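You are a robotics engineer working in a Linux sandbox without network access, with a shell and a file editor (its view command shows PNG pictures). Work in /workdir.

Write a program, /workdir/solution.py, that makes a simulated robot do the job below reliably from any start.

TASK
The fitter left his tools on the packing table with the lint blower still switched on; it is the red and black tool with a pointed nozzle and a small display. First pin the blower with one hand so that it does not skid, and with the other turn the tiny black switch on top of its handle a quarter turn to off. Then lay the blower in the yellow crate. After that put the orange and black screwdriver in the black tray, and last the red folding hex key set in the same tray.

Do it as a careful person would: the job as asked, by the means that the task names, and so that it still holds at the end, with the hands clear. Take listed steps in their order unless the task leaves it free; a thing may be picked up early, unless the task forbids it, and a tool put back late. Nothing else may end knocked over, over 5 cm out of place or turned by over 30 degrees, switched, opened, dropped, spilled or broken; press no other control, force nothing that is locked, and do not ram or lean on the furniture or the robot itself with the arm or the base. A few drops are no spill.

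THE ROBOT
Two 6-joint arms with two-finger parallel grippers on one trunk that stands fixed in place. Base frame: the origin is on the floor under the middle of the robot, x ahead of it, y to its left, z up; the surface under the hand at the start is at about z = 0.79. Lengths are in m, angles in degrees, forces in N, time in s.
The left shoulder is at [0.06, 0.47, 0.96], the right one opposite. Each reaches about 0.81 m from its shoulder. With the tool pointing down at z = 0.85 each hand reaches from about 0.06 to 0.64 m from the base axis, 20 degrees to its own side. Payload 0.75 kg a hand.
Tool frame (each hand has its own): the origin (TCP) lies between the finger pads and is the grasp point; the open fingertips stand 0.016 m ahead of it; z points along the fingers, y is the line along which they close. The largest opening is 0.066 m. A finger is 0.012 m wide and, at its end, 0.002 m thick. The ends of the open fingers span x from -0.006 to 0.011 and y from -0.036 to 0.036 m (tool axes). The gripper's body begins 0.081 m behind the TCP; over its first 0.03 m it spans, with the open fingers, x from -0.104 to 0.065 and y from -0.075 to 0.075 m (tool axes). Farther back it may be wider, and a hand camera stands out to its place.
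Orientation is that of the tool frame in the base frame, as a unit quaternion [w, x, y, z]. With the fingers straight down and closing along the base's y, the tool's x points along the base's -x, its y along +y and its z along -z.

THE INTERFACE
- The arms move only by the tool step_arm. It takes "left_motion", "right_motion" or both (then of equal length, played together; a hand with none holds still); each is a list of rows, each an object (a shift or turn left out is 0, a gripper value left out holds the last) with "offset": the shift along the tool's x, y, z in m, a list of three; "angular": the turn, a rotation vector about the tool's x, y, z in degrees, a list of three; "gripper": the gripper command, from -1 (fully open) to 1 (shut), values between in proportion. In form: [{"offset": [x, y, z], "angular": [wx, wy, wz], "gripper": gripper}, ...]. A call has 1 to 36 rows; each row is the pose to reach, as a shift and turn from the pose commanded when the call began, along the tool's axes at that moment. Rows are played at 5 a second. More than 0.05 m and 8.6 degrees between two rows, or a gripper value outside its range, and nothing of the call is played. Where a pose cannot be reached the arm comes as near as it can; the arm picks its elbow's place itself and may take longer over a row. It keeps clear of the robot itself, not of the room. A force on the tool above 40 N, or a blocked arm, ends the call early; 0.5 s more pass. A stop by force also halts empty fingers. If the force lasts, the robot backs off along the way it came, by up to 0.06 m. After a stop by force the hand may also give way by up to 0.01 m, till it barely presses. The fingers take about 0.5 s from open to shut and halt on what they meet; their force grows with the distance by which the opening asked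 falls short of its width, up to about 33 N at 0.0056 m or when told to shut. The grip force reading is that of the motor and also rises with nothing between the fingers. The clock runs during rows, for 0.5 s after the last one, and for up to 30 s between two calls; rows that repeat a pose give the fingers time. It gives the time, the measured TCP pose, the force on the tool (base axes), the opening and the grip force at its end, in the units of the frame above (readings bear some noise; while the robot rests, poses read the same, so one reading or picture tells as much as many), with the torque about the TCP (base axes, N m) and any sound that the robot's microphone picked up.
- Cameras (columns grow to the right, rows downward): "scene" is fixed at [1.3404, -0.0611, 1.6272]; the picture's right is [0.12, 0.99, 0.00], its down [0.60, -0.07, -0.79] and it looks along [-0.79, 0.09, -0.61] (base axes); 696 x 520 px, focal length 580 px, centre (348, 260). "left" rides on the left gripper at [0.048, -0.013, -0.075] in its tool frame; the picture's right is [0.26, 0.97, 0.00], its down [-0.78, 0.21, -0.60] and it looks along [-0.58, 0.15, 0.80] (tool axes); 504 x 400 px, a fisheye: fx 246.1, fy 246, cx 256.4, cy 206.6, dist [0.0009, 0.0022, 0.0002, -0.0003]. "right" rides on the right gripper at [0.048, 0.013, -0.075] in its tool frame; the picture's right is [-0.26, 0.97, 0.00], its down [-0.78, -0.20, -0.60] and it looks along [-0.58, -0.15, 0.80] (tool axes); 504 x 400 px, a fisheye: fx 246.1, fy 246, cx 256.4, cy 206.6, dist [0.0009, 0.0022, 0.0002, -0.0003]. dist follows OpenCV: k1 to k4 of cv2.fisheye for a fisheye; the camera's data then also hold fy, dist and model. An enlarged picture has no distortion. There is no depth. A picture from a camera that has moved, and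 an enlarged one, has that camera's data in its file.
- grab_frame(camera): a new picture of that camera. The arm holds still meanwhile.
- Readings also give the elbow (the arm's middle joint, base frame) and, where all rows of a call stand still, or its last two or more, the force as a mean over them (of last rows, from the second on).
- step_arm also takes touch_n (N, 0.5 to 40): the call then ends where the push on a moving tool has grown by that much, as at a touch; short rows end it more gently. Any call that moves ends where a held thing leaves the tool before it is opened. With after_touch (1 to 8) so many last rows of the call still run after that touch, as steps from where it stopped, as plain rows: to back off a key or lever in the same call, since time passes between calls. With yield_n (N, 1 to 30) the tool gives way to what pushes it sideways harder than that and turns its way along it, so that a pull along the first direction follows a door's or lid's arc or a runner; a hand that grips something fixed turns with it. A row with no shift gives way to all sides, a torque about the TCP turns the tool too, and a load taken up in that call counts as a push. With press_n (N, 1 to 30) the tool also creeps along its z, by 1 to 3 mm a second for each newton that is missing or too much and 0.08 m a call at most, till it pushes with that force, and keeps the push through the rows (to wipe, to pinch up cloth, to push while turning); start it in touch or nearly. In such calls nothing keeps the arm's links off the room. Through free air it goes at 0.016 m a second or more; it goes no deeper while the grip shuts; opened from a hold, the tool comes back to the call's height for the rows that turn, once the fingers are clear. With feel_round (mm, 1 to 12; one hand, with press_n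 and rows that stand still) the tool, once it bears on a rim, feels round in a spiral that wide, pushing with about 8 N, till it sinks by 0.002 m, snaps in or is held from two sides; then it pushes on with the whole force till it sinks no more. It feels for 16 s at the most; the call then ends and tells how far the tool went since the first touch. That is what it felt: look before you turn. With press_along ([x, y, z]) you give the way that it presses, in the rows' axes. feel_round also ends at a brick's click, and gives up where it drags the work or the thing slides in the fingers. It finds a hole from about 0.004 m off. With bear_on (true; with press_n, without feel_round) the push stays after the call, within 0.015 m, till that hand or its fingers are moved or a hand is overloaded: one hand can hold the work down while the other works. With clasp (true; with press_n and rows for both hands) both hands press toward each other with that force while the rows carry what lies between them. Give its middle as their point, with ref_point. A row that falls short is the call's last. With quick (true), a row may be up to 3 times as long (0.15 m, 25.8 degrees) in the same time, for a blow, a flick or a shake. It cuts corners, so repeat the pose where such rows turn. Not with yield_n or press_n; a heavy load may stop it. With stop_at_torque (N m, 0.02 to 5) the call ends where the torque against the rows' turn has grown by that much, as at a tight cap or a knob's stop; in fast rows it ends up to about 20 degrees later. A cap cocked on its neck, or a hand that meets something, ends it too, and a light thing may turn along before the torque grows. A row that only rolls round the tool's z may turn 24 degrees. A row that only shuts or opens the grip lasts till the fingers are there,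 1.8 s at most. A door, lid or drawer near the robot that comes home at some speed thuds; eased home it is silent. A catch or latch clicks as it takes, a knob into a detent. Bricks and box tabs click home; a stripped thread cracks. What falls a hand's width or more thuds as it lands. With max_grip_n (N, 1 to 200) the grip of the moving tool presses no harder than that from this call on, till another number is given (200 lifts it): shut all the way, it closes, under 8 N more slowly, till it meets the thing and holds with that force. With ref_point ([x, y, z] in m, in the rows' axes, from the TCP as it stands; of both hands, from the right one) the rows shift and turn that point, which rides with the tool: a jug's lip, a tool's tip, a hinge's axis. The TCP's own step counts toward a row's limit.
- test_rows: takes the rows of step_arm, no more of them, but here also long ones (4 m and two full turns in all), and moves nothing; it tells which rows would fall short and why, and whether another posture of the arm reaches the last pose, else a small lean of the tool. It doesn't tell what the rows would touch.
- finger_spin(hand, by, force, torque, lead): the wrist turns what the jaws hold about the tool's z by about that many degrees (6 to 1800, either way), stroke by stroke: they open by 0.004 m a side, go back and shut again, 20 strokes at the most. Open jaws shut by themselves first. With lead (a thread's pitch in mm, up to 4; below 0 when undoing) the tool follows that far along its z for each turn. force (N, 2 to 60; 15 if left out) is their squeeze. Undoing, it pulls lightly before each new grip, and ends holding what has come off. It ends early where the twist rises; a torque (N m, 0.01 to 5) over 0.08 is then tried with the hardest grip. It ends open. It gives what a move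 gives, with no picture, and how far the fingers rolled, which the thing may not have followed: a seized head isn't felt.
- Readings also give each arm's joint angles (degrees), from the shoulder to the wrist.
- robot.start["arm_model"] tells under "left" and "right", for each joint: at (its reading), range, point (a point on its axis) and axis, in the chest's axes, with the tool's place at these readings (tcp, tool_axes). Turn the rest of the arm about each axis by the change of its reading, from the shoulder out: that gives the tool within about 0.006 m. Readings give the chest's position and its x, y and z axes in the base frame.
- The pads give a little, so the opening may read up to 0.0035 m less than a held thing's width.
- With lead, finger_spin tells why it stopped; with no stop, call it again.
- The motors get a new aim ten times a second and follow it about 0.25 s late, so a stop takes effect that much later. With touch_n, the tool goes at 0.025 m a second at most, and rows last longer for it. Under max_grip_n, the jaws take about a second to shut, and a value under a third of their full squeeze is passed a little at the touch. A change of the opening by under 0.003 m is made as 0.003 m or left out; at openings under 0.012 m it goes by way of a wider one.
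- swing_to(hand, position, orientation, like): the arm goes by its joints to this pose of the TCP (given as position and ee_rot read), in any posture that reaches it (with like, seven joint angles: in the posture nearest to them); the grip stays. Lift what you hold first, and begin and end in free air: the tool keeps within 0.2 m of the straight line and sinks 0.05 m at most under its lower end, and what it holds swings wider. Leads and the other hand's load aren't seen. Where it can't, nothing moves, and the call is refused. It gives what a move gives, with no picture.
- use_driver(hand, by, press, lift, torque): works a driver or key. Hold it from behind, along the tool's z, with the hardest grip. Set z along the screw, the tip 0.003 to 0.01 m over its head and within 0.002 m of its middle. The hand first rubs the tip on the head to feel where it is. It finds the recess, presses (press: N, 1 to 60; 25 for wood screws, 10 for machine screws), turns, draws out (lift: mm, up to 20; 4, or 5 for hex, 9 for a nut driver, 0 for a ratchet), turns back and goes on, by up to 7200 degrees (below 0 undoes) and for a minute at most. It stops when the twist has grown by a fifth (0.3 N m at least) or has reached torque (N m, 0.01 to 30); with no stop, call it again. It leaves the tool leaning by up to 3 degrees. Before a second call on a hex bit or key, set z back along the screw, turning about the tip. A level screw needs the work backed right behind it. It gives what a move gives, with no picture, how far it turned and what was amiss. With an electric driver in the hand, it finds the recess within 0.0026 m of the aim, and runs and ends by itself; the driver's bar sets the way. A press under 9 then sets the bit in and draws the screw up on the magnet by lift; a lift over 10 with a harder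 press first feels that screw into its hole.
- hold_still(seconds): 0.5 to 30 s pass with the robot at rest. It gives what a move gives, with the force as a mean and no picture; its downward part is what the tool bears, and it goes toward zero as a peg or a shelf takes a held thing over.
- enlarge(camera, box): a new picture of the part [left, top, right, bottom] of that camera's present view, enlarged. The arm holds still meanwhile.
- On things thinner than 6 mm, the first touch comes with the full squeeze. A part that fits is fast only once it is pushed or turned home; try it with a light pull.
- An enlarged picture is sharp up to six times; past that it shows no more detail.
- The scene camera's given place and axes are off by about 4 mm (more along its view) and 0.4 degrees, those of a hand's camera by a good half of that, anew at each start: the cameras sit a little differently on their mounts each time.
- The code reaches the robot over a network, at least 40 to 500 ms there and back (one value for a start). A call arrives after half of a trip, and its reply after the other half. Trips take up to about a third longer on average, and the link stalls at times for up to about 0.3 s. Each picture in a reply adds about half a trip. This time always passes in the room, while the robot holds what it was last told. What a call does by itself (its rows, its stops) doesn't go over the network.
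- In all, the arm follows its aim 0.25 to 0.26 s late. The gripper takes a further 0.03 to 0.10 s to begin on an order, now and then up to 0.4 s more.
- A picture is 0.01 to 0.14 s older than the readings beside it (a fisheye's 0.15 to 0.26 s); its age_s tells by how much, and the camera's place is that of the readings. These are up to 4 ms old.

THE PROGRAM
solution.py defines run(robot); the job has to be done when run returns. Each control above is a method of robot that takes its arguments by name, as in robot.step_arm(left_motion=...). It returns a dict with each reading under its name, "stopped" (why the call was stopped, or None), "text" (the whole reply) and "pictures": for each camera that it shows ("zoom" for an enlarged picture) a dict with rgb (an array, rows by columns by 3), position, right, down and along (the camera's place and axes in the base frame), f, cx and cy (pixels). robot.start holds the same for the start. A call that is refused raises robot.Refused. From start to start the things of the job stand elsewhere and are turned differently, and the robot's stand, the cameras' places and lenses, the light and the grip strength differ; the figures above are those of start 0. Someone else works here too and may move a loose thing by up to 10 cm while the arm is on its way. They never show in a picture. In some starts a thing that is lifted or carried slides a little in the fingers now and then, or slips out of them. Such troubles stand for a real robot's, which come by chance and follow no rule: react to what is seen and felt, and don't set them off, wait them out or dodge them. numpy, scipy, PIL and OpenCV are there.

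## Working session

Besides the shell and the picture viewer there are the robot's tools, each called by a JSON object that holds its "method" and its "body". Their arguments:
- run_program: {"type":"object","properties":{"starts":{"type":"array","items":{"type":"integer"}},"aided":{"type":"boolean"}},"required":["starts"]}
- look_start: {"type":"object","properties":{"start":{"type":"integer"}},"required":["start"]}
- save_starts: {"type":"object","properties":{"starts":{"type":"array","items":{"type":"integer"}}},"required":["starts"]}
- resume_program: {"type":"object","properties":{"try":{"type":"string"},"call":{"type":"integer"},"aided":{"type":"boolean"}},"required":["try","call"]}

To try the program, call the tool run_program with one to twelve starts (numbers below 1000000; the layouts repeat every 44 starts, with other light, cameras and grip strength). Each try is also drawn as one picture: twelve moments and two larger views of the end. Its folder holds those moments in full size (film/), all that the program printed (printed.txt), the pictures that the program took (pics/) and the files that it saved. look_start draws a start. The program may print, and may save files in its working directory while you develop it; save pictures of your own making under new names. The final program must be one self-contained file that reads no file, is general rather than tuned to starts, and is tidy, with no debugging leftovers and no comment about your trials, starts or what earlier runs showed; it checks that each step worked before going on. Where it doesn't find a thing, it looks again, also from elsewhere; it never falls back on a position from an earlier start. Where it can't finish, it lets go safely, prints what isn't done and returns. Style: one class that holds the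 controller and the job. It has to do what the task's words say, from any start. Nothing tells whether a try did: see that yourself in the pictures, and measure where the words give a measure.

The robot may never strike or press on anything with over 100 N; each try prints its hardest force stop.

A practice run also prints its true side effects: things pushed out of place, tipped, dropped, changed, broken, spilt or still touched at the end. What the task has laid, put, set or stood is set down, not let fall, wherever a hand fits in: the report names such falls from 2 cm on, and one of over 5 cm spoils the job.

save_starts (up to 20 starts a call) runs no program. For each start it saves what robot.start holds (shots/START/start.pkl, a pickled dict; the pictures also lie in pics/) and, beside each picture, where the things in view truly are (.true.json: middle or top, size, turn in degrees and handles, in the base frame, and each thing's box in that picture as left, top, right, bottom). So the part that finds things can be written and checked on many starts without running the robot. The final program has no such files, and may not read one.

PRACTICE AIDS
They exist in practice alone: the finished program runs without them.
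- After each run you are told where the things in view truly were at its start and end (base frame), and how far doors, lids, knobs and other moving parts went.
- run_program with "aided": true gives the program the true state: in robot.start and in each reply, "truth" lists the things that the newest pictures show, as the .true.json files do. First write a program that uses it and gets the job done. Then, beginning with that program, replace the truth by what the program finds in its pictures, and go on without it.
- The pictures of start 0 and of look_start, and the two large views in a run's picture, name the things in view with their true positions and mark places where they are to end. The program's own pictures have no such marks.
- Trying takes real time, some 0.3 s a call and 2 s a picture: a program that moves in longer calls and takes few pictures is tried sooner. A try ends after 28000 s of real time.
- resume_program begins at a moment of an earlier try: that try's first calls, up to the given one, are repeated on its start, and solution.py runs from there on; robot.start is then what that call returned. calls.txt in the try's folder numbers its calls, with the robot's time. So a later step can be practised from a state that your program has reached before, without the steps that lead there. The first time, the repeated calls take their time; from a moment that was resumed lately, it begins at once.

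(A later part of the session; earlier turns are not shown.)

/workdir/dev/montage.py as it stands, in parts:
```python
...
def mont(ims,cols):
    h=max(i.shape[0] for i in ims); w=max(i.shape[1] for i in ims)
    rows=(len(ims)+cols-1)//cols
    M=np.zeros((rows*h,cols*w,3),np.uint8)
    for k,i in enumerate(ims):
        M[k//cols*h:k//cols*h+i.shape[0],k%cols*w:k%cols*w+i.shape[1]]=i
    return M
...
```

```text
start 4: the program ran to its end; ended at 45 s after 50 calls; force stops 0; side effects: none; picture: runs/006_start4/film.png
truly, at the start (base frame, m): lint blower middle [0.419, -0.025, 0.807], turned -103.0 degrees; lint blower switch middle [0.437, 0.056, 0.835], turned to 90.0 degrees (shut 0.0, open 90.0); steamed yarn crate top [0.45, 0.311, 0.794], turned -174.0 degrees; cross screwdriver middle [0.316, -0.302, 0.805], turned -54.0 degrees; condensate tray top [0.463, -0.53, 0.794], turned -173.0 degrees; hex key set middle [0.485, -0.312, 0.804], turned 31.0 degrees; steamed yarn crate middle [0.45, 0.311, 0.84], turned -174.0 degrees; condensate tray middle [0.463, -0.53, 0.82], turned -173.0 degrees
truly, at the end (base frame, m): lint blower middle [0.424, -0.032, 0.807], turned -103.0 degrees; lint blower switch middle [0.442, 0.049, 0.835], turned to 90.0 degrees (shut 0.0, open 90.0); steamed yarn crate top [0.45, 0.311, 0.794], turned -174.0 degrees; cross screwdriver middle [0.316, -0.302, 0.805], turned -54.0 degrees; condensate tray top [0.463, -0.53, 0.794], turned -173.0 degrees; hex key set middle [0.485, -0.312, 0.804], turned 31.0 degrees; condensate tray middle [0.463, -0.53, 0.82], turned -173.0 degrees; steamed yarn crate middle [0.45, 0.311, 0.84], turned -174.0 degrees; wax ring middle [0.65, -0.086, 0.798],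 turned -90.0 degrees; rust yarn ball middle [0.855, -0.251, 0.839]; rust yarn ball middle [0.893, -0.381, 0.839]
truly, parts that move: lint blower switch turns from 0 (shut) to 90 (open) degrees: 90 at the start, 90 to 90 on the way, 90 at the end
13.8, -0.6, 110.4, -25.5] None []
    ['right hand out of reach, approached as far as the arm can: row 4 (row 4: the arm is stretched; short by 0.011 m and 0.0 degrees)', "right joints allow a turn about the tool's z of: [200.0, -150.0]"]
 3.2s right t 32.6 p [ 0.2741 -0.2615  0.928 ] err mm [ -8.9  -5.5 -47. ] deg [-1.   0.4 -0.6] F [7.9, 9.3, 0.4] T [-0.23, 0.27, -0.03] w 0.0659 0.1 q [44.6, -4.7, 0.0, 121.7, -0.5, 64.0, -80.6] None []
    ["right joints allow a turn about the tool's z of: [250.0, -90.0]"]
 1.5s right t 33.8 p [ 0.2757 -0.2607  0.8774] err mm [ -7.3  -4.7 -37.6] deg [ 0.1 -0.8 -0.4] F [1.1, 0.6, 7.4] T [-0.23, 0.32, -0.03] w 0.0659 0.1 q [44.6, 0.1, 0.0, 127.5, -0.8, 51.7, -80.6] None []
    ["right joints allow a turn about the tool's z of: [250.0, -90.0]"]
grab 0.9s taken
 1.5s right t 35.3 p [ 0.2774 -0.2588  0.8217] err mm [ -5.6  -2.8 -38.3] deg [ 0.2 -0.9 -0.2] F [1.0, 2.1, 6.0] T [-0.24, 0.3, -0.07] w 0.0659 0.1 q [44.6, 8.6, 0.0, 130.4, -1.0, 40.3, -80.5] None []
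    ["right joints allow a turn about the tool's z of: [250.0, -90.0]"]
grab 0.6s taken
 2.1s right t 37.2 p [ 0.2742 -0.2632  0.9737] err mm [ -8.8  -7.2 -51.3] deg [-1.3  0.3 -0.4] F [1.0, 2.1, -7.7] T [0.11, -0.28, 0.0] w 0.0659 0.1 q [44.5, -8.2, 0.0, 116.1, -0.9, 73.2, -80.8] None []
    ["right joints allow a turn about the tool's z of: [250.0, -90.0]"]
 4.0s right t 40.3 p [ 0.4743 -0.3189  0.9326] err mm [-10.7  -6.9 -41.4] deg [-0.1 -0.   0.1] F [-14.1, -4.9, -1.5] T [0.11, -0.14, 0.05] w 0.0659 0.1 q [20.1, 19.3, 0.0, 88.5, -0.1, 72.3, -11.0] None []
    ["right joints allow a turn about the tool's z of: [180.0, -160.0]"]
 1.9s right t 41.5 p [ 0.4784 -0.3177  0.8765] err mm [ -6.6  -5.7 -37.5] deg [ 0.1 -0.7 -0.3] F [2.7, 0.3, 6.3] T [-0.02, 0.41, 0.0] w 0.0659 0.0 q [20.1, 23.7, 0.0, 92.9, -0.2, 62.8, -10.6] None []
    ["right joints allow a turn about the tool's z of: [180.0, -160.0]"]
grab 0.7s taken
 1.6s right t 42.9 p [ 0.479  -0.3174  0.8217] err mm [ -6.   -5.4 -37.3] deg [ 0.1 -0.7 -0.3] F [2.2, 1.0, 5.9] T [-0.08, 0.43, -0.06] w 0.0659 0.0 q [20.1, 29.1, 0.0, 95.8, -0.2, 54.5, -10.6] None []
    ["right joints allow a turn about the tool's z of: [180.0, -160.0]"]
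grab 0.6s taken
 2.1s right t 44.8 p [ 0.4762 -0.3214  0.9649] err mm [ -8.8  -9.4 -59.1] deg [-0.8  1.6 -0.3] F [1.0, 0.4, -7.0] T [0.01, -0.32, 0.01] w 0.0659 0.1 q [19.8, 19.0, 0.0, 82.4, -0.2, 80.4, -11.0] None []
    ["right joints allow a turn about the tool's z of: [180.0, -160.0]"]

start 5: the program ran to its end; ended at 40 s after 42 calls; force stops 0; side effects: none; picture: runs/006_start5/film.png
truly, at the start (base frame, m): lint blower middle [0.433, 0.068, 0.807], turned -141.0 degrees; lint blower switch middle [0.497, 0.12, 0.835], turned to 90.0 degrees (shut 0.0, open 90.0); steamed yarn crate top [0.435, 0.529, 0.794], turned -57.0 degrees; cross screwdriver middle [0.324, -0.294, 0.805], turned -126.0 degrees; condensate tray top [0.591, -0.357, 0.794], turned 19.0 degrees; hex key set middle [0.632, -0.078, 0.804], turned 57.0 degrees; condensate tray middle [0.591, -0.357, 0.82], turned 19.0 degrees
truly, at the end (base frame, m): lint blower middle [0.428, 0.075, 0.807], turned -144.0 degrees; lint blower switch middle [0.495, 0.123, 0.835], turned to 90.0 degrees (shut 0.0, open 90.0); steamed yarn crate top [0.435, 0.529, 0.794], turned -57.0 degrees; cross screwdriver middle [0.324, -0.294, 0.805], turned -126.0 degrees; condensate tray top [0.591, -0.357, 0.794], turned 19.0 degrees; hex key set middle [0.632, -0.078, 0.804], turned 57.0 degrees; condensate tray middle [0.591, -0.357, 0.82], turned 19.0 degrees; steamed yarn crate middle [0.435, 0.529, 0.84], turned -57.0 degrees
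truly, parts that move: lint blower switch turns from 0 (shut) to 90 (open) degrees: 90 at the start, 90 to 90 on the way, 90 at the end
 [70.3, -19.9, 0.0, 124.4, -0.2, 76.0, 2.7] None []
    ["left joints allow a turn about the tool's z of: [170.0, -170.0]"]
 3.3s right t 28.7 p [0.3959 0.0163 0.9676] err mm [-2.4 -1.6  1.9] deg [-0.5 -0.1  0.4] F [-13.8, -18.3, -4.0] T [0.08, 0.01, -0.02] w 0.066 0.0 q [55.4, 35.1, 0.0, 58.2, -0.3, 66.2, 16.0] None []
    ["right joints allow a turn about the tool's z of: [160.0, -190.0]"]
 1.9s right t 29.9 p [0.4091 0.0347 0.9108] err mm [-1.4 -0.9  1.1] deg [-0.6 -0.   0.3] F [-14.1, -19.9, -0.3] T [-0.32, 0.31, -0.01] w 0.066 0.1 q [55.4, 42.7, 0.0, 55.4, -0.3, 61.5, 16.1] None []
    ["right joints allow a turn about the tool's z of: [160.0, -190.0]"]
grab 0.7s taken
 1.7s right t 31.4 p [0.4197 0.0502 0.8575] err mm [-2.1 -1.6 -0.8] deg [-0.6 -0.   0.3] F [-14.5, -20.1, 1.0] T [-0.36, 0.27, 0.0] w 0.066 0.1 q [55.4, 50.4, 0.0, 51.3, -0.3, 57.9, 16.1] None []
    ["right joints allow a turn about the tool's z of: [160.0, -190.0]"]
grab 1.0s taken
 2.2s right t 33.3 p [0.4223 0.0529 0.9925] err mm [ -0.5  -0.4 -31.2] deg [-0.2 -0.3  0.2] F [-7.2, -10.0, -1.4] T [0.35, -0.16, 0.01] w 0.066 0.2 q [55.4, 55.7, 0.0, 15.0, -0.3, 88.4, 16.1] None []
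    ['right hand out of reach, approached as far as the arm can: row 5 (row 5: the arm is stretched; short by 0.034 m and 0.0 degrees)', "right joints allow a turn about the tool's z of: [150.0, -190.0]"]
 3.1s right t 35.7 p [ 0.356  -0.2464  0.9332] err mm [ -1.    1.6 -41.8] deg [-0.2  0.7 -0.3] F [11.8, 9.0, 1.2] T [-0.15, 0.4, -0.03] w 0.066 0.1 q [37.0, 7.3, 0.0, 105.7, 0.2, 67.8, -16.9] None []
    ["right joints allow a turn about the tool's z of: [190.0, -150.0]"]
 1.8s right t 36.9 p [ 0.3574 -0.2467  0.8865] err mm [  0.4   1.3 -28.5] deg [ 0.7 -0.7 -0.3] F [1.6, 3.2, 6.2] T [-0.19, 0.4, -0.12] w 0.066 0.0 q [36.8, 10.5, 0.0, 111.2, 0.2, 57.4, -17.0] None []
    ["right joints allow a turn about the tool's z of: [190.0, -150.0]"]
grab 1.0s taken
 1.7s right t 38.4 p [ 0.3589 -0.2459  0.8324] err mm [  1.9   2.1 -27.6] deg [ 0.7 -0.7 -0.3] F [2.8, 2.5, 7.3] T [-0.19, 0.38, -0.02] w 0.066 0.1 q [36.8, 17.0, 0.0, 114.3, 0.2, 47.8, -17.1] None []
    ["right joints allow a turn about the tool's z of: [190.0, -150.0]"]
grab 0.9s taken
 2.3s right t 40.3 p [ 0.3527 -0.2514  0.9812] err mm [ -4.3  -3.4 -43.8] deg [-0.5  0.9 -0.3] F [-0.4, 0.4, -8.2] T [0.24, -0.25, -0.03] w 0.066 0.0 q [36.7, 3.7, 0.0, 100.7, 0.2, 76.7, -17.1] None []
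    ["right joints allow a turn about the tool's z of: [190.0, -150.0]"]

start 7: the program ran to its end; ended at 69 s after 50 calls; force stops 0; side effects: none; picture: runs/006_start7/film.png
truly, at the start (base frame, m): lint blower middle [0.412, -0.029, 0.807], turned -54.0 degrees; lint blower switch middle [0.363, 0.037, 0.835], turned to 90.0 degrees (shut 0.0, open 90.0); steamed yarn crate top [0.495, 0.4, 0.794], turned 151.0 degrees; cross screwdriver middle [0.309, -0.4, 0.805], turned 92.0 degrees; condensate tray top [0.579, -0.542, 0.794], turned 46.0 degrees; hex key set middle [0.573, -0.252, 0.804], turned 165.0 degrees
truly, at the end (base frame, m): lint blower middle [0.412, -0.029, 0.807], turned -54.0 degrees; lint blower switch middle [0.363, 0.037, 0.835], turned to 90.0 degrees (shut 0.0, open 90.0); steamed yarn crate top [0.495, 0.4, 0.794], turned 151.0 degrees; cross screwdriver middle [0.345, -0.45, 0.805], turned 92.0 degrees; condensate tray top [0.579, -0.542, 0.794], turned 46.0 degrees; hex key set middle [0.573, -0.252, 0.804], turned 165.0 degrees; wax ring middle [0.7, -0.065, 0.798], turned -90.0 degrees; condensate tray middle [0.579, -0.542, 0.82], turned 46.0 degrees; rust yarn ball middle [0.905, -0.201, 0.839]; steamed yarn crate middle [0.495, 0.4, 0.84], turned 151.0 degrees; rust yarn ball middle [0.943, -0.331, 0.839]; rust yarn ball middle [0.879, -0.015, 0.839]
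truly, parts that move: lint blower switch turns from 0 (shut) to 90 (open) degrees: 90 at the start, 90 to 90 on the way, 90 at the end
1.6, 55.4, 0.0, 16.0, -0.4, 109.2, -74.4] None []
    ['right hand out of reach, approached as far as the arm can: row 4 (row 4: the arm is stretched; short by 0.016 m and 0.0 degrees)', "right joints allow a turn about the tool's z of: [250.0, -100.0]"]
 5.1s right t 49.5 p [ 0.3095 -0.4549  0.9257] err mm [ -1.5   2.1 -49.3] deg [0.4 0.7 0.3] F [12.5, 1.5, 0.8] T [-0.12, 0.43, 0.04] w 0.066 0.0 q [3.2, -13.6, 0.0, 131.5, 0.4, 62.8, -89.3] None []
    ["right joints allow a turn about the tool's z of: [260.0, -80.0]"]
 2.3s right t 51.0 p [ 0.3115 -0.4567  0.8712] err mm [  0.5   0.3 -43.8] deg [ 0.4 -0.7 -0.1] F [2.0, 0.9, 8.1] T [-0.1, 0.45, 0.03] w 0.066 0.0 q [2.7, -7.3, 0.0, 137.7, 0.5, 48.9, -89.7] None []
    ["right joints allow a turn about the tool's z of: [260.0, -80.0]"]
grab 2.3s taken
 3.6s right t 54.1 p [ 0.3228 -0.4568  0.8274] err mm [ 11.8   0.2 -32.6] deg [ 0.5 -3.6 -0.2] F [-0.6, -0.8, 33.7] T [-0.37, -0.32, 0.02] w 0.0657 0.0 q [2.6, 0.4, 0.0, 140.6, 0.6, 35.4, -89.7] None []
    ["right joints allow a turn about the tool's z of: [260.0, -80.0]"]
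grab 1.4s taken
 4.9s right t 57.5 p [ 0.3071 -0.4559  0.9701] err mm [ -3.9   1.1 -54.9] deg [ 0.6  0.9 -0.1] F [0.3, 1.5, -8.6] T [0.08, -0.31, -0.01] w 0.066 0.1 q [2.8, -17.7, 0.0, 125.9, 0.6, 72.6, -89.4] None []
    ["right joints allow a turn about the tool's z of: [260.0, -80.0]"]
 7.3s right t 61.3 p [ 0.5705 -0.2546  0.9248] err mm [ -2.5  -2.6 -49.2] deg [0.2 0.3 0.5] F [-24.3, -10.7, -5.2] T [0.07, -0.32, 0.02] w 0.066 0.1 q [22.7, 45.2, 0.0, 45.7, 0.4, 89.4, 37.2] None []
    ["right joints allow a turn about the tool's z of: [130.0, -210.0]"]
 3.5s right t 62.9 p [ 0.5726 -0.2533  0.8685] err mm [ -0.4  -1.3 -45.5] deg [ 0.5 -0.1 -0.2] F [5.1, 2.1, 4.8] T [-0.13, 0.41, 0.02] w 0.066 0.0 q [22.8, 47.1, 0.0, 52.9, 0.4, 79.8, 37.7] None []
    ["right joints allow a turn about the tool's z of: [130.0, -210.0]"]
grab 1.4s taken
 3.2s right t 65.8 p [ 0.5746 -0.2521  0.8127] err mm [  1.6  -0.1 -46.3] deg [ 0.5 -0.1 -0.2] F [5.3, 1.6, 4.6] T [-0.17, 0.38, 0.03] w 0.066 0.1 q [22.8, 51.4, 0.0, 55.7, 0.4, 72.8, 37.7] None []
    ["right joints allow a turn about the tool's z of: [130.0, -210.0]"]
grab 1.4s taken
 4.2s right t 69.2 p [ 0.5725 -0.2515  0.9743] err mm [ -0.5   0.5 -49.7] deg [ 0.3  0.2 -0.1] F [-25.2, -11.5, -6.4] T [0.15, -0.28, 0.06] w 0.066 0.2 q [23.0, 48.2, 0.0, 30.5, 0.4, 101.5, 38.0] None []
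    ["right joints allow a turn about the tool's z of: [130.0, -210.0]"]

start 9: the program ran to its end; ended at 57 s after 42 calls; force stops 0; side effects: none; picture: runs/006_start9/film.png
truly, at the start (base frame, m): lint blower middle [0.513, 0.071, 0.807], turned -94.0 degrees; lint blower switch middle [0.519, 0.154, 0.835], turned to 90.0 degrees (shut 0.0, open 90.0); steamed yarn crate top [0.403, 0.515, 0.794], turned -89.0 degrees; cross screwdriver middle [0.364, -0.103, 0.805], turned -86.0 degrees; condensate tray top [0.493, -0.448, 0.794], turned -174.0 degrees; hex key set middle [0.675, -0.184, 0.804], turned -162.0 degrees; condensate tray middle [0.493, -0.448, 0.82], turned -174.0 degrees
truly, at the end (base frame, m): lint blower middle [0.517, 0.068, 0.807], turned -94.0 degrees; lint blower switch middle [0.522, 0.151, 0.835], turned to 90.0 degrees (shut 0.0, open 90.0); steamed yarn crate top [0.403, 0.515, 0.794], turned -89.0 degrees; cross screwdriver middle [0.364, -0.103, 0.805], turned -86.0 degrees; condensate tray top [0.493, -0.448, 0.794], turned -174.0 degrees; hex key set middle [0.675, -0.184, 0.804], turned -162.0 degrees; rust yarn ball middle [0.855, -0.251, 0.839]; rust yarn ball middle [0.829, -0.065, 0.839]; wax ring middle [0.65, 0.074, 0.798], turned -90.0 degrees; rust yarn ball middle [0.893, -0.381, 0.839]; condensate tray middle [0.493, -0.448, 0.82], turned -174.0 degrees; rust yarn ball middle [0.989, -0.146, 0.839]; steamed yarn crate middle [0.403, 0.515, 0.84], turned -89.0 degrees
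truly, parts that move: lint blower switch turns from 0 (shut) to 90 (open) degrees: 90 at the start, 90 to 90 on the way, 90 at the end
]
 4.5s left t 35.4 p [0.1499 0.2419 0.9453] err mm [  -0.1    1.9 -134.7] deg [ 0.1 -0.5 -0.2] F [4.2, -10.9, 1.4] T [0.13, -0.11, -0.07] w 0.066 0.1 q [68.9, -17.0, 0.0, 130.4, -0.6, 66.5, 0.3] None []
    ["left joints allow a turn about the tool's z of: [170.0, -170.0]"]
 3.7s right t 38.0 p [ 0.3588 -0.0469  0.9761] err mm [-1.2  0.1  1.1] deg [-0.2 -0.2 -0.2] F [-15.5, -20.5, -7.8] T [0.22, -0.26, -0.05] w 0.066 0.1 q [54.8, 34.3, 0.0, 55.4, -0.3, 90.4, -39.0] None []
    ["right joints allow a turn about the tool's z of: [210.0, -130.0]"]
 2.1s right t 39.6 p [ 0.362  -0.0432  0.921 ] err mm [2.  3.8 6. ] deg [ 0.2 -0.5 -0.2] F [3.3, 6.0, 6.0] T [-0.33, 0.16, -0.04] w 0.066 0.0 q [54.8, 36.1, 0.0, 62.9, -0.3, 80.5, -39.0] None []
    ["right joints allow a turn about the tool's z of: [210.0, -130.0]"]
grab 1.5s taken
 2.3s right t 42.5 p [ 0.363  -0.0453  0.8684] err mm [3.  1.7 8.4] deg [ 0.2 -0.5 -0.2] F [2.8, 4.9, 6.1] T [-0.37, 0.18, -0.01] w 0.066 0.0 q [54.6, 38.6, 0.0, 68.7, -0.3, 72.2, -39.2] None []
    ["right joints allow a turn about the tool's z of: [210.0, -130.0]"]
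grab 1.1s taken
 2.8s right t 46.0 p [ 0.3602 -0.0467  1.0287] err mm [0.2 0.3 3.7] deg [-0.2 -0.3 -0.2] F [-16.8, -24.4, -11.5] T [0.27, -0.26, 0.03] w 0.066 0.0 q [54.7, 36.3, 0.0, 41.8, -0.3, 102.0, -39.2] None []
    ["right joints allow a turn about the tool's z of: [210.0, -130.0]"]
 4.2s right t 49.1 p [ 0.5948 -0.2165  0.9583] err mm [-3.1  3.3  7.1] deg [ 0.6 -0.1  0.4] F [2.8, 1.8, 6.2] T [-0.09, 0.37, 0.0] w 0.066 0.1 q [25.2, 29.1, 0.0, 72.9, 0.6, 47.8, 6.7] None []
    ["right joints allow a turn about the tool's z of: [160.0, -180.0]"]
 2.0s right t 50.7 p [ 0.6176 -0.2062  0.8995] err mm [-7.5  1.   0.2] deg [0.2 0.8 0.2] F [-21.3, -9.5, 0.7] T [-0.09, 0.41, -0.02] w 0.066 0.1 q [25.2, 38.0, 0.0, 68.7, 0.6, 44.0, 6.8] None []
    ["right joints allow a turn about the tool's z of: [160.0, -180.0]"]
grab 1.3s taken
 2.4s right t 53.7 p [ 0.6449 -0.1936  0.8518] err mm [-5.2  2.   0.2] deg [0.1 0.8 0.1] F [-22.9, -10.4, 2.0] T [-0.17, 0.36, 0.0] w 0.066 0.1 q [25.2, 48.1, 0.0, 59.3, 0.5, 43.4, 6.9] None []
    ["right joints allow a turn about the tool's z of: [160.0, -180.0]"]
grab 1.0s taken
 2.6s right t 56.9 p [ 0.6511 -0.1959  1.0186] err mm [-1.2 -1.4  1.3] deg [ 0.3  0.4 -0.1] F [-29.3, -13.8, -8.8] T [0.05, -0.21, -0.06] w 0.066 0.0 q [24.7, 47.5, 0.0, 28.3, 0.5, 74.4, 6.9] None []
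    ["right joints allow a turn about the tool's z of: [160.0, -180.0]"]

start 10: the program ran to its end; ended at 57 s after 42 calls; force stops 0; side effects: none; picture: runs/006_start10/film.png
truly, at the start (base frame, m): lint blower middle [0.426, 0.173, 0.807], turned -27.0 degrees; lint blower switch middle [0.353, 0.21, 0.835], turned to 90.0 degrees (shut 0.0, open 90.0); steamed yarn crate top [0.443, 0.584, 0.794], turned 112.0 degrees; cross screwdriver middle [0.366, -0.097, 0.805], turned 87.0 degrees; condensate tray top [0.599, -0.33, 0.794], turned -27.0 degrees; hex key set middle [0.445, -0.092, 0.804], turned 63.0 degrees; wax ring middle [0.65, 0.11, 0.798], turned -90.0 degrees
truly, at the end (base frame, m): lint blower middle [0.426, 0.173, 0.807], turned -27.0 degrees; lint blower switch middle [0.353, 0.21, 0.835], turned to 90.0 degrees (shut 0.0, open 90.0); steamed yarn crate top [0.443, 0.584, 0.794], turned 112.0 degrees; cross screwdriver middle [0.366, -0.097, 0.805], turned 87.0 degrees; condensate tray top [0.599, -0.33, 0.794], turned -27.0 degrees; hex key set middle [0.445, -0.092, 0.804], turned 63.0 degrees; condensate tray middle [0.599, -0.33, 0.82], turned -27.0 degrees; wax ring middle [0.65, 0.11, 0.798], turned -90.0 degrees; rust yarn ball middle [0.829, -0.015, 0.839]
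truly, parts that move: lint blower switch turns from 0 (shut) to 90 (open) degrees: 90 at the start, 90 to 90 on the way, 90 at the end
60.0]"]
 3.6s left t 35.9 p [0.1493 0.2361 1.0791] err mm [-0.7 -3.9 -0.9] deg [ 0.4 -0.   0.4] F [3.9, -9.4, 8.0] T [0.37, 0.24, -0.05] w 0.0659 0.1 q [69.2, -20.2, 0.0, 107.1, -0.1, 93.6, 0.9] None []
    ["left joints allow a turn about the tool's z of: [170.0, -170.0]"]
 3.2s right t 38.2 p [ 0.3579 -0.1519  0.9834] err mm [-5.1  1.1  8.4] deg [ 0.4 -0.1 -0.1] F [-10.3, -11.2, -3.8] T [0.08, 0.06, -0.01] w 0.0659 0.0 q [46.8, 15.8, 0.0, 83.7, 0.2, 80.2, -40.2] None []
    ["right joints allow a turn about the tool's z of: [210.0, -130.0]"]
 2.1s right t 40.0 p [ 0.3621 -0.1487  0.9237] err mm [-0.9  4.3  8.7] deg [ 0.8 -0.5 -0.1] F [1.1, 2.5, 6.8] T [-0.18, 0.28, -0.06] w 0.0659 0.1 q [46.7, 19.2, 0.0, 90.2, 0.2, 69.7, -40.4] None []
    ["right joints allow a turn about the tool's z of: [210.0, -130.0]"]
grab 1.4s taken
 2.4s right t 43.4 p [ 0.3634 -0.1476  0.8681] err mm [0.4 5.4 8.1] deg [ 0.9 -0.6 -0.1] F [1.2, 3.4, 5.6] T [-0.17, 0.28, -0.05] w 0.0659 0.1 q [46.7, 23.8, 0.0, 94.7, 0.2, 60.6, -40.4] None []
    ["right joints allow a turn about the tool's z of: [210.0, -130.0]"]
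grab 1.3s taken
 3.4s right t 46.9 p [ 0.3616 -0.1538  1.0115] err mm [ -1.4  -0.8 -13.5] deg [-1.1  1.2 -0.1] F [0.2, 1.1, -6.7] T [0.24, -0.17, -0.04] w 0.0659 0.1 q [46.3, 16.6, 0.0, 77.0, 0.1, 87.9, -40.7] None []
    ["right joints allow a turn about the tool's z of: [210.0, -130.0]"]
 2.6s right t 48.5 p [ 0.4436 -0.0936  0.98  ] err mm [-1.4 -1.6  6. ] deg [0.3 0.2 0.5] F [-19.0, -17.9, -6.7] T [0.28, -0.08, 0.02] w 0.0659 0.1 q [44.4, 40.1, 0.0, 44.4, 0.3, 95.5, -19.2] None []
    ["right joints allow a turn about the tool's z of: [190.0, -150.0]"]
 2.8s right t 50.4 p [ 0.4455 -0.0912  0.9209] err mm [0.5 0.8 6.9] deg [0.4 0.1 0.3] F [2.8, 3.3, 4.1] T [-0.11, 0.26, 0.06] w 0.0659 0.0 q [44.4, 40.7, 0.0, 54.6, 0.3, 84.4, -19.0] None []
    ["right joints allow a turn about the tool's z of: [190.0, -150.0]"]
grab 1.2s taken
 2.5s right t 53.7 p [ 0.4468 -0.0895  0.8684] err mm [1.8 2.5 9.4] deg [ 0.7 -0.2  0.3] F [0.3, 0.5, 5.0] T [-0.13, 0.28, 0.04] w 0.0659 0.0 q [44.4, 43.2, 0.0, 60.3, 0.3, 76.0, -19.0] None []
    ["right joints allow a turn about the tool's z of: [190.0, -150.0]"]
grab 1.2s taken
 3.0s right t 57.2 p [ 0.4456 -0.0917  1.0268] err mm [0.6 0.3 2.8] deg [0.4 0.1 0.1] F [-18.2, -17.8, -8.5] T [0.2, -0.03, 0.06] w 0.0659 0.0 q [44.3, 45.9, 0.0, 24.4, 0.3, 109.5, -18.8] None []
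    ["right joints allow a turn about the tool's z of: [190.0, -150.0]"]

start 14: the program ran to its end; ended at 45 s after 50 calls; force stops 0; side effects: none; picture: runs/006_start14/film.png
truly, at the start (base frame, m): lint blower middle [0.355, 0.119, 0.807], turned -117.0 degrees; lint blower switch middle [0.393, 0.192, 0.835], turned to 90.0 degrees (shut 0.0, open 90.0); steamed yarn crate top [0.523, 0.489, 0.794], turned -90.0 degrees; cross screwdriver middle [0.281, -0.291, 0.805], turned -115.0 degrees; condensate tray top [0.594, -0.38, 0.794], turned 65.0 degrees; hex key set middle [0.515, -0.095, 0.804], turned 148.0 degrees
truly, at the end (base frame, m): lint blower middle [0.293, 0.064, 0.807], turned -119.0 degrees; lint blower switch middle [0.333, 0.137, 0.835], turned to 90.0 degrees (shut 0.0, open 90.0); steamed yarn crate top [0.523, 0.489, 0.794], turned -90.0 degrees; cross screwdriver middle [0.281, -0.291, 0.805], turned -115.0 degrees; condensate tray top [0.594, -0.38, 0.794], turned 65.0 degrees; hex key set middle [0.515, -0.095, 0.804], turned 148.0 degrees; wax ring middle [0.65, 0.074, 0.798], turned -90.0 degrees; condensate tray middle [0.594, -0.38, 0.82], turned 65.0 degrees; rust yarn ball middle [0.829, -0.065, 0.839]; rust yarn ball middle [0.855, -0.251, 0.839]
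truly, parts that move: lint blower switch turns from 0 (shut) to 90 (open) degrees: 90 at the start, 90 to 90 on the way, 90 at the end
row 5: the arm is stretched; short by 0.009 m and 0.0 degrees)', "right joints allow a turn about the tool's z of: [170.0, -170.0]"]
 3.8s right t 32.2 p [ 0.3056 -0.2359  0.9637] err mm [  0.6   4.1 -11.3] deg [0.3 0.6 0.1] F [10.0, 10.0, -0.4] T [0.27, -0.12, -0.06] w 0.066 0.0 q [43.3, -0.7, 0.0, 109.6, 0.6, 71.3, -22.0] None []
    ["right joints allow a turn about the tool's z of: [190.0, -150.0]"]
 1.8s right t 33.4 p [ 0.3042 -0.2385  0.9131] err mm [-0.8  1.5 -1.9] deg [ 1.1 -0.4 -0. ] F [0.9, 1.6, 6.5] T [-0.27, 0.38, -0.01] w 0.066 0.0 q [43.2, 2.1, 0.0, 116.8, 0.6, 60.2, -22.1] None []
    ["right joints allow a turn about the tool's z of: [190.0, -150.0]"]
grab 1.0s taken
 1.9s right t 35.0 p [ 0.3055 -0.2377  0.8573] err mm [ 0.5  2.3 -2.7] deg [ 1.  -0.5  0.1] F [0.1, 2.7, 5.6] T [-0.3, 0.35, -0.04] w 0.066 0.0 q [43.2, 8.5, 0.0, 121.0, 0.6, 49.5, -22.3] None []
    ["right joints allow a turn about the tool's z of: [190.0, -150.0]"]
grab 0.8s taken
 2.5s right t 36.9 p [ 0.3027 -0.24    1.0065] err mm [ -2.3   0.  -18.5] deg [-0.2  1.   0.3] F [0.7, 0.8, -7.7] T [0.32, -0.22, 0.03] w 0.066 0.1 q [43.1, -3.2, 0.0, 104.1, 0.6, 80.0, -22.2] None []
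    ["right joints allow a turn about the tool's z of: [190.0, -150.0]"]
 4.9s right t 40.1 p [ 0.5053 -0.1009  0.9668] err mm [-2.8 -0.2 -7. ] deg [0.3 0.2 0.7] F [-16.0, -12.4, -4.3] T [0.14, -0.17, -0.02] w 0.066 0.0 q [39.5, 54.6, 0.0, 19.7, 0.5, 102.7, 71.0] None []
    ["right joints allow a turn about the tool's z of: [100.0, -240.0]"]
 1.9s right t 41.3 p [ 0.507  -0.0997  0.8854] err mm [ -3.6  -1.  -28.4] deg [-1.1  1.9  0.2] F [27.4, 22.7, 1.3] T [-0.31, 0.36, 0.02] w 0.066 0.0 q [39.5, 53.9, 0.0, 36.7, 0.5, 88.5, 71.3] None []
    ["right joints allow a turn about the tool's z of: [100.0, -240.0]"]
grab 0.7s taken
 1.8s right t 42.9 p [ 0.5127 -0.095   0.8559] err mm [-0.1  1.8 -3. ] deg [ 0.6 -0.1  0.1] F [3.9, 3.1, 5.0] T [-0.32, 0.36, 0.03] w 0.066 0.0 q [39.5, 54.0, 0.0, 42.2, 0.5, 80.3, 71.3] None []
    ["right joints allow a turn about the tool's z of: [100.0, -240.0]"]
grab 0.7s taken
 2.2s right t 44.6 p [ 0.5109 -0.0965  0.9522] err mm [ -2.1   0.2 -71.7] deg [0.4 0.1 0.1] F [-8.6, -9.0, -0.3] T [0.24, -0.35, 0.0] w 0.066 0.1 q [39.5, 58.3, 0.0, 15.4, 0.5, 103.2, 71.4] None []
    ['right hand out of reach, approached as far as the arm can: row 4 (row 4: the arm is stretched; short by 0.032 m and 0.0 degrees)', "right joints allow a turn about the tool's z of: [100.0, -240.0]"]

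start 16: the program ran to its end; ended at 61 s after 50 calls; force stops 1, the hardest at 69 N; side effects: none; picture: runs/006_start16/film.png
truly, at the start (base frame, m): lint blower middle [0.363, 0.05, 0.807], turned -154.0 degrees; lint blower switch middle [0.437, 0.087, 0.835], turned to 90.0 degrees (shut 0.0, open 90.0); steamed yarn crate top [0.484, 0.481, 0.794], turned 172.0 degrees; cross screwdriver middle [0.325, -0.206, 0.805], turned -14.0 degrees; condensate tray top [0.539, -0.402, 0.794], turned -95.0 degrees; hex key set middle [0.662, -0.169, 0.804], turned -177.0 degrees; condensate tray middle [0.539, -0.402, 0.82], turned -95.0 degrees
truly, at the end (base frame, m): lint blower middle [0.363, 0.05, 0.807], turned -154.0 degrees; lint blower switch middle [0.437, 0.087, 0.835], turned to 90.0 degrees (shut 0.0, open 90.0); steamed yarn crate top [0.484, 0.481, 0.794], turned 172.0 degrees; cross screwdriver middle [0.325, -0.206, 0.805], turned -14.0 degrees; condensate tray top [0.539, -0.402, 0.794], turned -95.0 degrees; hex key set middle [0.662, -0.169, 0.804], turned -177.0 degrees; rust yarn ball middle [0.829, -0.065, 0.839]; rust yarn ball middle [0.855, -0.251, 0.839]; wax ring middle [0.65, 0.055, 0.798], turned -90.0 degrees; condensate tray middle [0.539, -0.402, 0.82], turned -95.0 degrees; rust yarn ball middle [0.893, -0.381, 0.839]; rust yarn ball middle [0.989, -0.146, 0.839]; steamed yarn crate middle [0.484, 0.481, 0.84], turned 172.0 degrees
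truly, parts that move: lint blower switch turns from 0 (shut) to 90 (open) degrees: 90 at the start, 90 to 90 on the way, 90 at the end
 0.844 ] err mm [  2.9   1.7 -71. ] deg [ 0.5 -0.6  0.3] F [0.9, 1.9, 6.9] T [-0.4, 0.23, 0.07] w 0.066 0.0 q [52.8, 12.3, 0.0, 118.7, -0.2, 48.2, 66.6] None []
    ["right joints allow a turn about the tool's z of: [100.0, -240.0]"]
grab 1.3s taken
 2.2s right t 49.0 p [ 0.2734 -0.1899  0.8071] err mm [  3.4   2.1 -52.9] deg [ 0.6 -0.5  0.4] F [-1.4, -1.1, 1.4] T [-0.07, -0.09, -0.01] w 0.066 0.0 q [52.8, 17.5, 0.0, 120.2, -0.1, 41.5, 66.4] stopped in row 3 (right hand): the force on the tool passed its limit at 69 N (the readings are from after the stop); the commanded pose is now the measured one []
    ["right joints allow a turn about the tool's z of: [110.0, -240.0]", 'stops so far: 1, the hardest at 69 N', 'stopped in row 3 (right hand): the force on the tool passed its limit at 69 N (the readings are from after the stop); the commanded pose is now the measured one']
grab 1.3s taken
 2.7s right t 51.9 p [ 0.2707 -0.1931  0.9619] err mm [  0.7  -1.1 -63.1] deg [-0.2  0.1  0.4] F [1.3, 1.0, -8.8] T [0.24, -0.24, 0.04] w 0.066 0.1 q [52.7, 1.1, 0.0, 107.8, 0.0, 71.5, 66.3] None []
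    ["right joints allow a turn about the tool's z of: [100.0, -240.0]", 'stops so far: 1, the hardest at 69 N']
 3.5s right t 54.5 p [ 0.5895 -0.2011  0.9059] err mm [ -3.5   2.4 -49.6] deg [0.6 0.2 0.3] F [-15.6, -7.2, 0.6] T [-0.27, 0.38, 0.01] w 0.066 0.0 q [26.7, 33.9, 0.0, 73.9, 0.9, 45.0, 23.0] None []
    ["right joints allow a turn about the tool's z of: [150.0, -190.0]", 'stops so far: 1, the hardest at 69 N']
 2.0s right t 56.0 p [ 0.6164 -0.1877  0.8531] err mm [ -0.9   3.6 -48.9] deg [0.7 0.  0.3] F [-16.8, -7.2, 3.0] T [-0.23, 0.39, 0.01] w 0.066 0.0 q [26.7, 43.9, 0.0, 66.4, 0.9, 42.4, 23.0] None []
    ["right joints allow a turn about the tool's z of: [150.0, -190.0]", 'stops so far: 1, the hardest at 69 N']
grab 1.3s taken
 2.1s right t 58.4 p [ 0.6417 -0.1751  0.815 ] err mm [  2.    5.1 -38. ] deg [ 1.2 -0.7 -0.1] F [-25.9, -13.1, 12.3] T [-0.39, 0.17, -0.29] w 0.066 0.0 q [26.7, 53.1, 0.0, 56.6, 0.8, 42.2, 23.4] None []
    ["right joints allow a turn about the tool's z of: [150.0, -190.0]", 'stops so far: 1, the hardest at 69 N']
grab 1.0s taken
 2.8s right t 61.3 p [ 0.6405 -0.1747  0.9395] err mm [ -1.2   4.5 -79.1] deg [-0.2  1.9  0.4] F [-0.5, -0.7, -7.0] T [0.24, -0.24, 0.02] w 0.066 0.1 q [26.7, 49.2, 0.0, 39.0, 0.8, 66.6, 23.2] None []
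    ["right joints allow a turn about the tool's z of: [150.0, -190.0]", 'stops so far: 1, the hardest at 69 N']

start 23: the program ran to its end; ended at 40 s after 42 calls; force stops 0; side effects: none; picture: runs/006_start23/film.png
truly, at the start (base frame, m): lint blower middle [0.377, -0.013, 0.807], turned -165.0 degrees; lint blower switch middle [0.456, 0.009, 0.835], turned to 90.0 degrees (shut 0.0, open 90.0); steamed yarn crate top [0.501, 0.468, 0.794], turned 100.0 degrees; cross screwdriver middle [0.361, -0.281, 0.805], turned 151.0 degrees; condensate tray top [0.644, -0.463, 0.794], turned -12.0 degrees; hex key set middle [0.673, -0.166, 0.804], turned -40.0 degrees
truly, at the end (base frame, m): lint blower middle [0.374, -0.006, 0.807], turned -168.0 degrees; lint blower switch middle [0.455, 0.011, 0.835], turned to 90.0 degrees (shut 0.0, open 90.0); steamed yarn crate top [0.501, 0.468, 0.794], turned 100.0 degrees; cross screwdriver middle [0.361, -0.281, 0.805], turned 151.0 degrees; condensate tray top [0.644, -0.463, 0.794], turned -12.0 degrees; hex key set middle [0.673, -0.166, 0.804], turned -40.0 degrees; condensate tray middle [0.644, -0.463, 0.82], turned -12.0 degrees; wax ring middle [0.65, -0.032, 0.798], turned -90.0 degrees; steamed yarn crate middle [0.501, 0.468, 0.84], turned 100.0 degrees
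truly, parts that move: lint blower switch turns from 0 (shut) to 90 (open) degrees: 90 at the start, 90 to 90 on the way, 90 at the end
 [68.6, -12.6, 0.0, 135.9, -0.3, 56.5, 0.3] None []
    ["left joints allow a turn about the tool's z of: [170.0, -170.0]"]
 3.2s right t 27.9 p [ 0.3764 -0.0137  0.9771] err mm [-0.6 -0.7  0.1] deg [-0.1  0.2  0.4] F [-16.6, -23.4, -8.4] T [0.14, -0.23, 0.07] w 0.066 0.1 q [55.2, 47.6, 0.0, 31.1, 0.1, 101.5, 39.8] None []
    ["right joints allow a turn about the tool's z of: [130.0, -210.0]"]
 1.9s right t 29.1 p [ 0.3759 -0.0132  0.8968] err mm [ -1.1  -0.2 -20.2] deg [-1.8  1.4  0.3] F [17.9, 25.9, 0.5] T [-0.37, 0.15, 0.06] w 0.066 0.0 q [55.3, 48.4, 0.0, 45.0, 0.1, 88.9, 39.9] None []
    ["right joints allow a turn about the tool's z of: [130.0, -210.0]"]
grab 1.0s taken
 1.6s right t 30.5 p [ 0.3766 -0.0113  0.8597] err mm [-0.4  1.7 -2.3] deg [-0.4  0.4  0.4] F [8.4, 11.6, 4.2] T [-0.37, 0.14, 0.05] w 0.066 0.1 q [55.4, 48.5, 0.0, 51.9, 0.1, 80.1, 39.9] None []
    ["right joints allow a turn about the tool's z of: [130.0, -210.0]"]
grab 0.7s taken
 2.2s right t 32.4 p [ 0.3763 -0.0144  0.9974] err mm [ -0.7  -1.4 -29.6] deg [-0.4  0.3 -0.1] F [-9.9, -13.6, -3.7] T [0.34, -0.14, 0.09] w 0.066 0.0 q [55.2, 52.4, 0.0, 17.8, 0.1, 110.3, 40.2] None []
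    ['right hand out of reach, approached as far as the arm can: row 5 (row 5: the arm is stretched; short by 0.028 m and 0.0 degrees)', "right joints allow a turn about the tool's z of: [130.0, -210.0]"]
 3.5s right t 35.0 p [ 0.4098 -0.3084  0.9408] err mm [ -0.2   0.6 -34.2] deg [-0.   1.2  0.4] F [15.4, 7.3, -0.4] T [-0.18, 0.31, 0.04] w 0.066 0.1 q [24.6, 9.6, 0.0, 101.0, 0.5, 70.6, 53.0] None []
    ["right joints allow a turn about the tool's z of: [120.0, -220.0]"]
 1.7s right t 36.2 p [ 0.411  -0.3092  0.8924] err mm [  1.   -0.2 -22.6] deg [ 0.8 -0.6  0. ] F [1.4, 2.3, 6.3] T [-0.19, 0.32, 0.0] w 0.066 0.0 q [24.4, 12.3, 0.0, 107.3, 0.6, 59.7, 52.9] None []
    ["right joints allow a turn about the tool's z of: [120.0, -220.0]"]
grab 0.8s taken
 1.9s right t 37.8 p [ 0.4121 -0.3081  0.8374] err mm [  2.1   0.9 -22.6] deg [ 0.8 -0.6  0. ] F [3.2, 1.2, 6.9] T [-0.22, 0.33, 0.02] w 0.066 0.0 q [24.4, 18.5, 0.0, 110.5, 0.7, 50.3, 52.9] None []
    ["right joints allow a turn about the tool's z of: [120.0, -220.0]"]
grab 0.8s taken
 2.2s right t 39.7 p [ 0.4095 -0.3115  0.9834] err mm [ -0.5  -2.5 -41.6] deg [-0.2  1.6  0. ] F [0.4, 0.3, -8.1] T [0.05, -0.36, -0.02] w 0.066 0.1 q [24.1, 7.2, 0.0, 95.7, 0.5, 78.6, 52.9] None []
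    ["right joints allow a turn about the tool's z of: [120.0, -220.0]"]

start 37: the program ran to its end; ended at 45 s after 50 calls; force stops 0; side effects: none; picture: runs/006_start37/film.png
truly, at the start (base frame, m): lint blower middle [0.414, -0.015, 0.807], turned -58.0 degrees; lint blower switch middle [0.37, 0.055, 0.835], turned to 90.0 degrees (shut 0.0, open 90.0); steamed yarn crate top [0.484, 0.457, 0.794], turned 109.0 degrees; cross screwdriver middle [0.295, -0.43, 0.805], turned -81.0 degrees; condensate tray top [0.583, -0.435, 0.794], turned -27.0 degrees; hex key set middle [0.62, -0.208, 0.804], turned 104.0 degrees; condensate tray middle [0.583, -0.435, 0.82], turned -27.0 degrees; wax ring middle [0.612, -0.03, 0.798], turned -90.0 degrees
truly, at the end (base frame, m): lint blower middle [0.414, -0.015, 0.807], turned -58.0 degrees; lint blower switch middle [0.37, 0.055, 0.835], turned to 90.0 degrees (shut 0.0, open 90.0); steamed yarn crate top [0.484, 0.457, 0.794], turned 109.0 degrees; cross screwdriver middle [0.296, -0.43, 0.805], turned -76.0 degrees; condensate tray top [0.583, -0.435, 0.794], turned -27.0 degrees; hex key set middle [0.624, -0.206, 0.804], turned 105.0 degrees; wax ring middle [0.612, -0.03, 0.798], turned -90.0 degrees; condensate tray middle [0.583, -0.435, 0.82], turned -27.0 degrees; rust yarn ball middle [0.855, -0.251, 0.839]; rust yarn ball middle [0.829, -0.065, 0.839]; rust yarn ball middle [0.893, -0.381, 0.839]; steamed yarn crate middle [0.484, 0.457, 0.84], turned 109.0 degrees; rust yarn ball middle [0.989, -0.146, 0.839]
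truly, parts that move: lint blower switch turns from 0 (shut) to 90 (open) degrees: 90 at the start, 90 to 90 on the way, 90 at the end
4, 109.4, -67.7] None []
    ['right hand out of reach, approached as far as the arm can: row 4 (row 4: the arm is stretched; short by 0.016 m and 0.0 degrees)', "right joints allow a turn about the tool's z of: [240.0, -100.0]"]
 3.8s right t 32.9 p [ 0.2656 -0.3758  0.9245] err mm [-20.4  -1.8 -50.5] deg [ 0.2  0.1 -1.6] F [10.2, 5.7, 1.0] T [-0.16, 0.39, -0.05] w 0.0661 0.1 q [24.5, -18.6, 0.0, 136.2, 0.1, 62.4, -73.0] None []
    ["right joints allow a turn about the tool's z of: [240.0, -100.0]"]
 1.6s right t 34.2 p [ 0.2677 -0.3793  0.8704] err mm [-18.3  -5.3 -44.6] deg [ 0.7 -1.2 -1.7] F [1.6, 1.7, 8.1] T [-0.21, 0.36, -0.01] w 0.0661 0.1 q [23.5, -12.2, 0.0, 142.9, 0.2, 48.0, -74.0] None []
    ["right joints allow a turn about the tool's z of: [250.0, -100.0]"]
grab 1.0s taken
 1.8s right t 35.7 p [ 0.2701 -0.3784  0.8174] err mm [-15.9  -4.4 -42.6] deg [ 0.7 -1.2 -1.7] F [2.8, 1.6, 7.8] T [-0.18, 0.37, 0.08] w 0.0661 0.0 q [23.4, -1.7, 0.0, 146.3, 0.2, 34.1, -74.1] None []
    ["right joints allow a turn about the tool's z of: [250.0, -100.0]"]
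grab 0.7s taken
 2.6s right t 37.6 p [ 0.2637 -0.3801  0.9694] err mm [-22.3  -6.1 -55.6] deg [ 0.   0.4 -1.7] F [0.1, 0.4, -10.5] T [0.11, -0.3, 0.01] w 0.0661 0.0 q [23.6, -23.0, 0.0, 130.4, 0.2, 73.0, -73.8] None []
    ["right joints allow a turn about the tool's z of: [240.0, -100.0]"]
 3.2s right t 40.1 p [ 0.5702 -0.2377  0.9249] err mm [-17.8 -14.7 -45.4] deg [ 0.2 -0.  -2. ] F [-20.7, -8.9, -4.2] T [0.11, -0.33, -0.05] w 0.0661 0.0 q [24.5, 35.5, 0.0, 63.9, -0.2, 68.5, -77.4] None []
    ["right joints allow a turn about the tool's z of: [250.0, -90.0]"]
 2.0s right t 41.3 p [ 0.585 -0.231  0.872] err mm [-14.3 -13.3 -39.6] deg [ 0.4 -0.5 -1.9] F [3.3, 2.0, 6.6] T [-0.2, 0.37, -0.02] w 0.0661 0.0 q [24.5, 41.6, 0.0, 63.5, -0.2, 62.3, -77.5] None []
    ["right joints allow a turn about the tool's z of: [250.0, -90.0]"]
grab 0.8s taken
 1.9s right t 42.8 p [ 0.5956 -0.2255  0.8251] err mm [-14.  -12.7 -32.7] deg [ 0.4 -0.7 -1.9] F [-20.5, -10.1, 8.8] T [-0.08, 0.15, -0.01] w 0.0658 0.1 q [24.6, 47.4, 0.0, 61.8, -0.3, 58.0, -77.4] None []
    ["right joints allow a turn about the tool's z of: [250.0, -90.0]"]
grab 0.7s taken
 2.5s right t 44.8 p [ 0.5939 -0.2267  0.9551] err mm [-16.7 -14.3 -67.8] deg [-0.8  2.  -2. ] F [-3.7, -1.2, -7.7] T [0.07, -0.32, -0.08] w 0.0661 0.1 q [24.6, 44.6, 0.0, 41.6, -0.2, 83.9, -77.5] None []
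    ["right joints allow a turn about the tool's z of: [250.0, -90.0]"]
```

```bash
cd /workdir
cat > dev/data.py <<'E'
import pickle,glob,numpy as np
def pics(pattern='/workdir/runs/006_start*/log.pkl'):
    for f in sorted(glob.glob(pattern)):
        s=int(f.split('start')[1].split('/')[0]); T={}
        for tag,o,c in (L:=pickle.load(open(f,'rb'))):
            if 'left_position' in o: last=o
            for t in o.get('truth',[]):
                if 'top' in t or t['name'] not in ('steamed yarn crate','condensate tray'): T[t['name']]=t
            for k,p in o['pictures'].items():
                yield s,tag,k,p,dict(T),last
E
python3 - <<'E'
import sys; sys.path.insert(0,'dev')
from data import *; from montage import *
ims={}
for s,tag,k,p,T,last in pics():
    if k=='zoom' and not tag.startswith('scene'):
        ims.setdefault(tag.split(' ',1)[1],[]).append(cv2.resize(p['rgb'][:,:,::-1],(300,300),interpolation=cv2.INTER_AREA))
L=ims['lint blower'][0::7][:10]+ims['cross screwdriver'][0::4][:5]+ims['hex key set'][0::3][:5]
cv2.imwrite('dev/m.png',mont(L,5))
E
```

```text
(no output)
```

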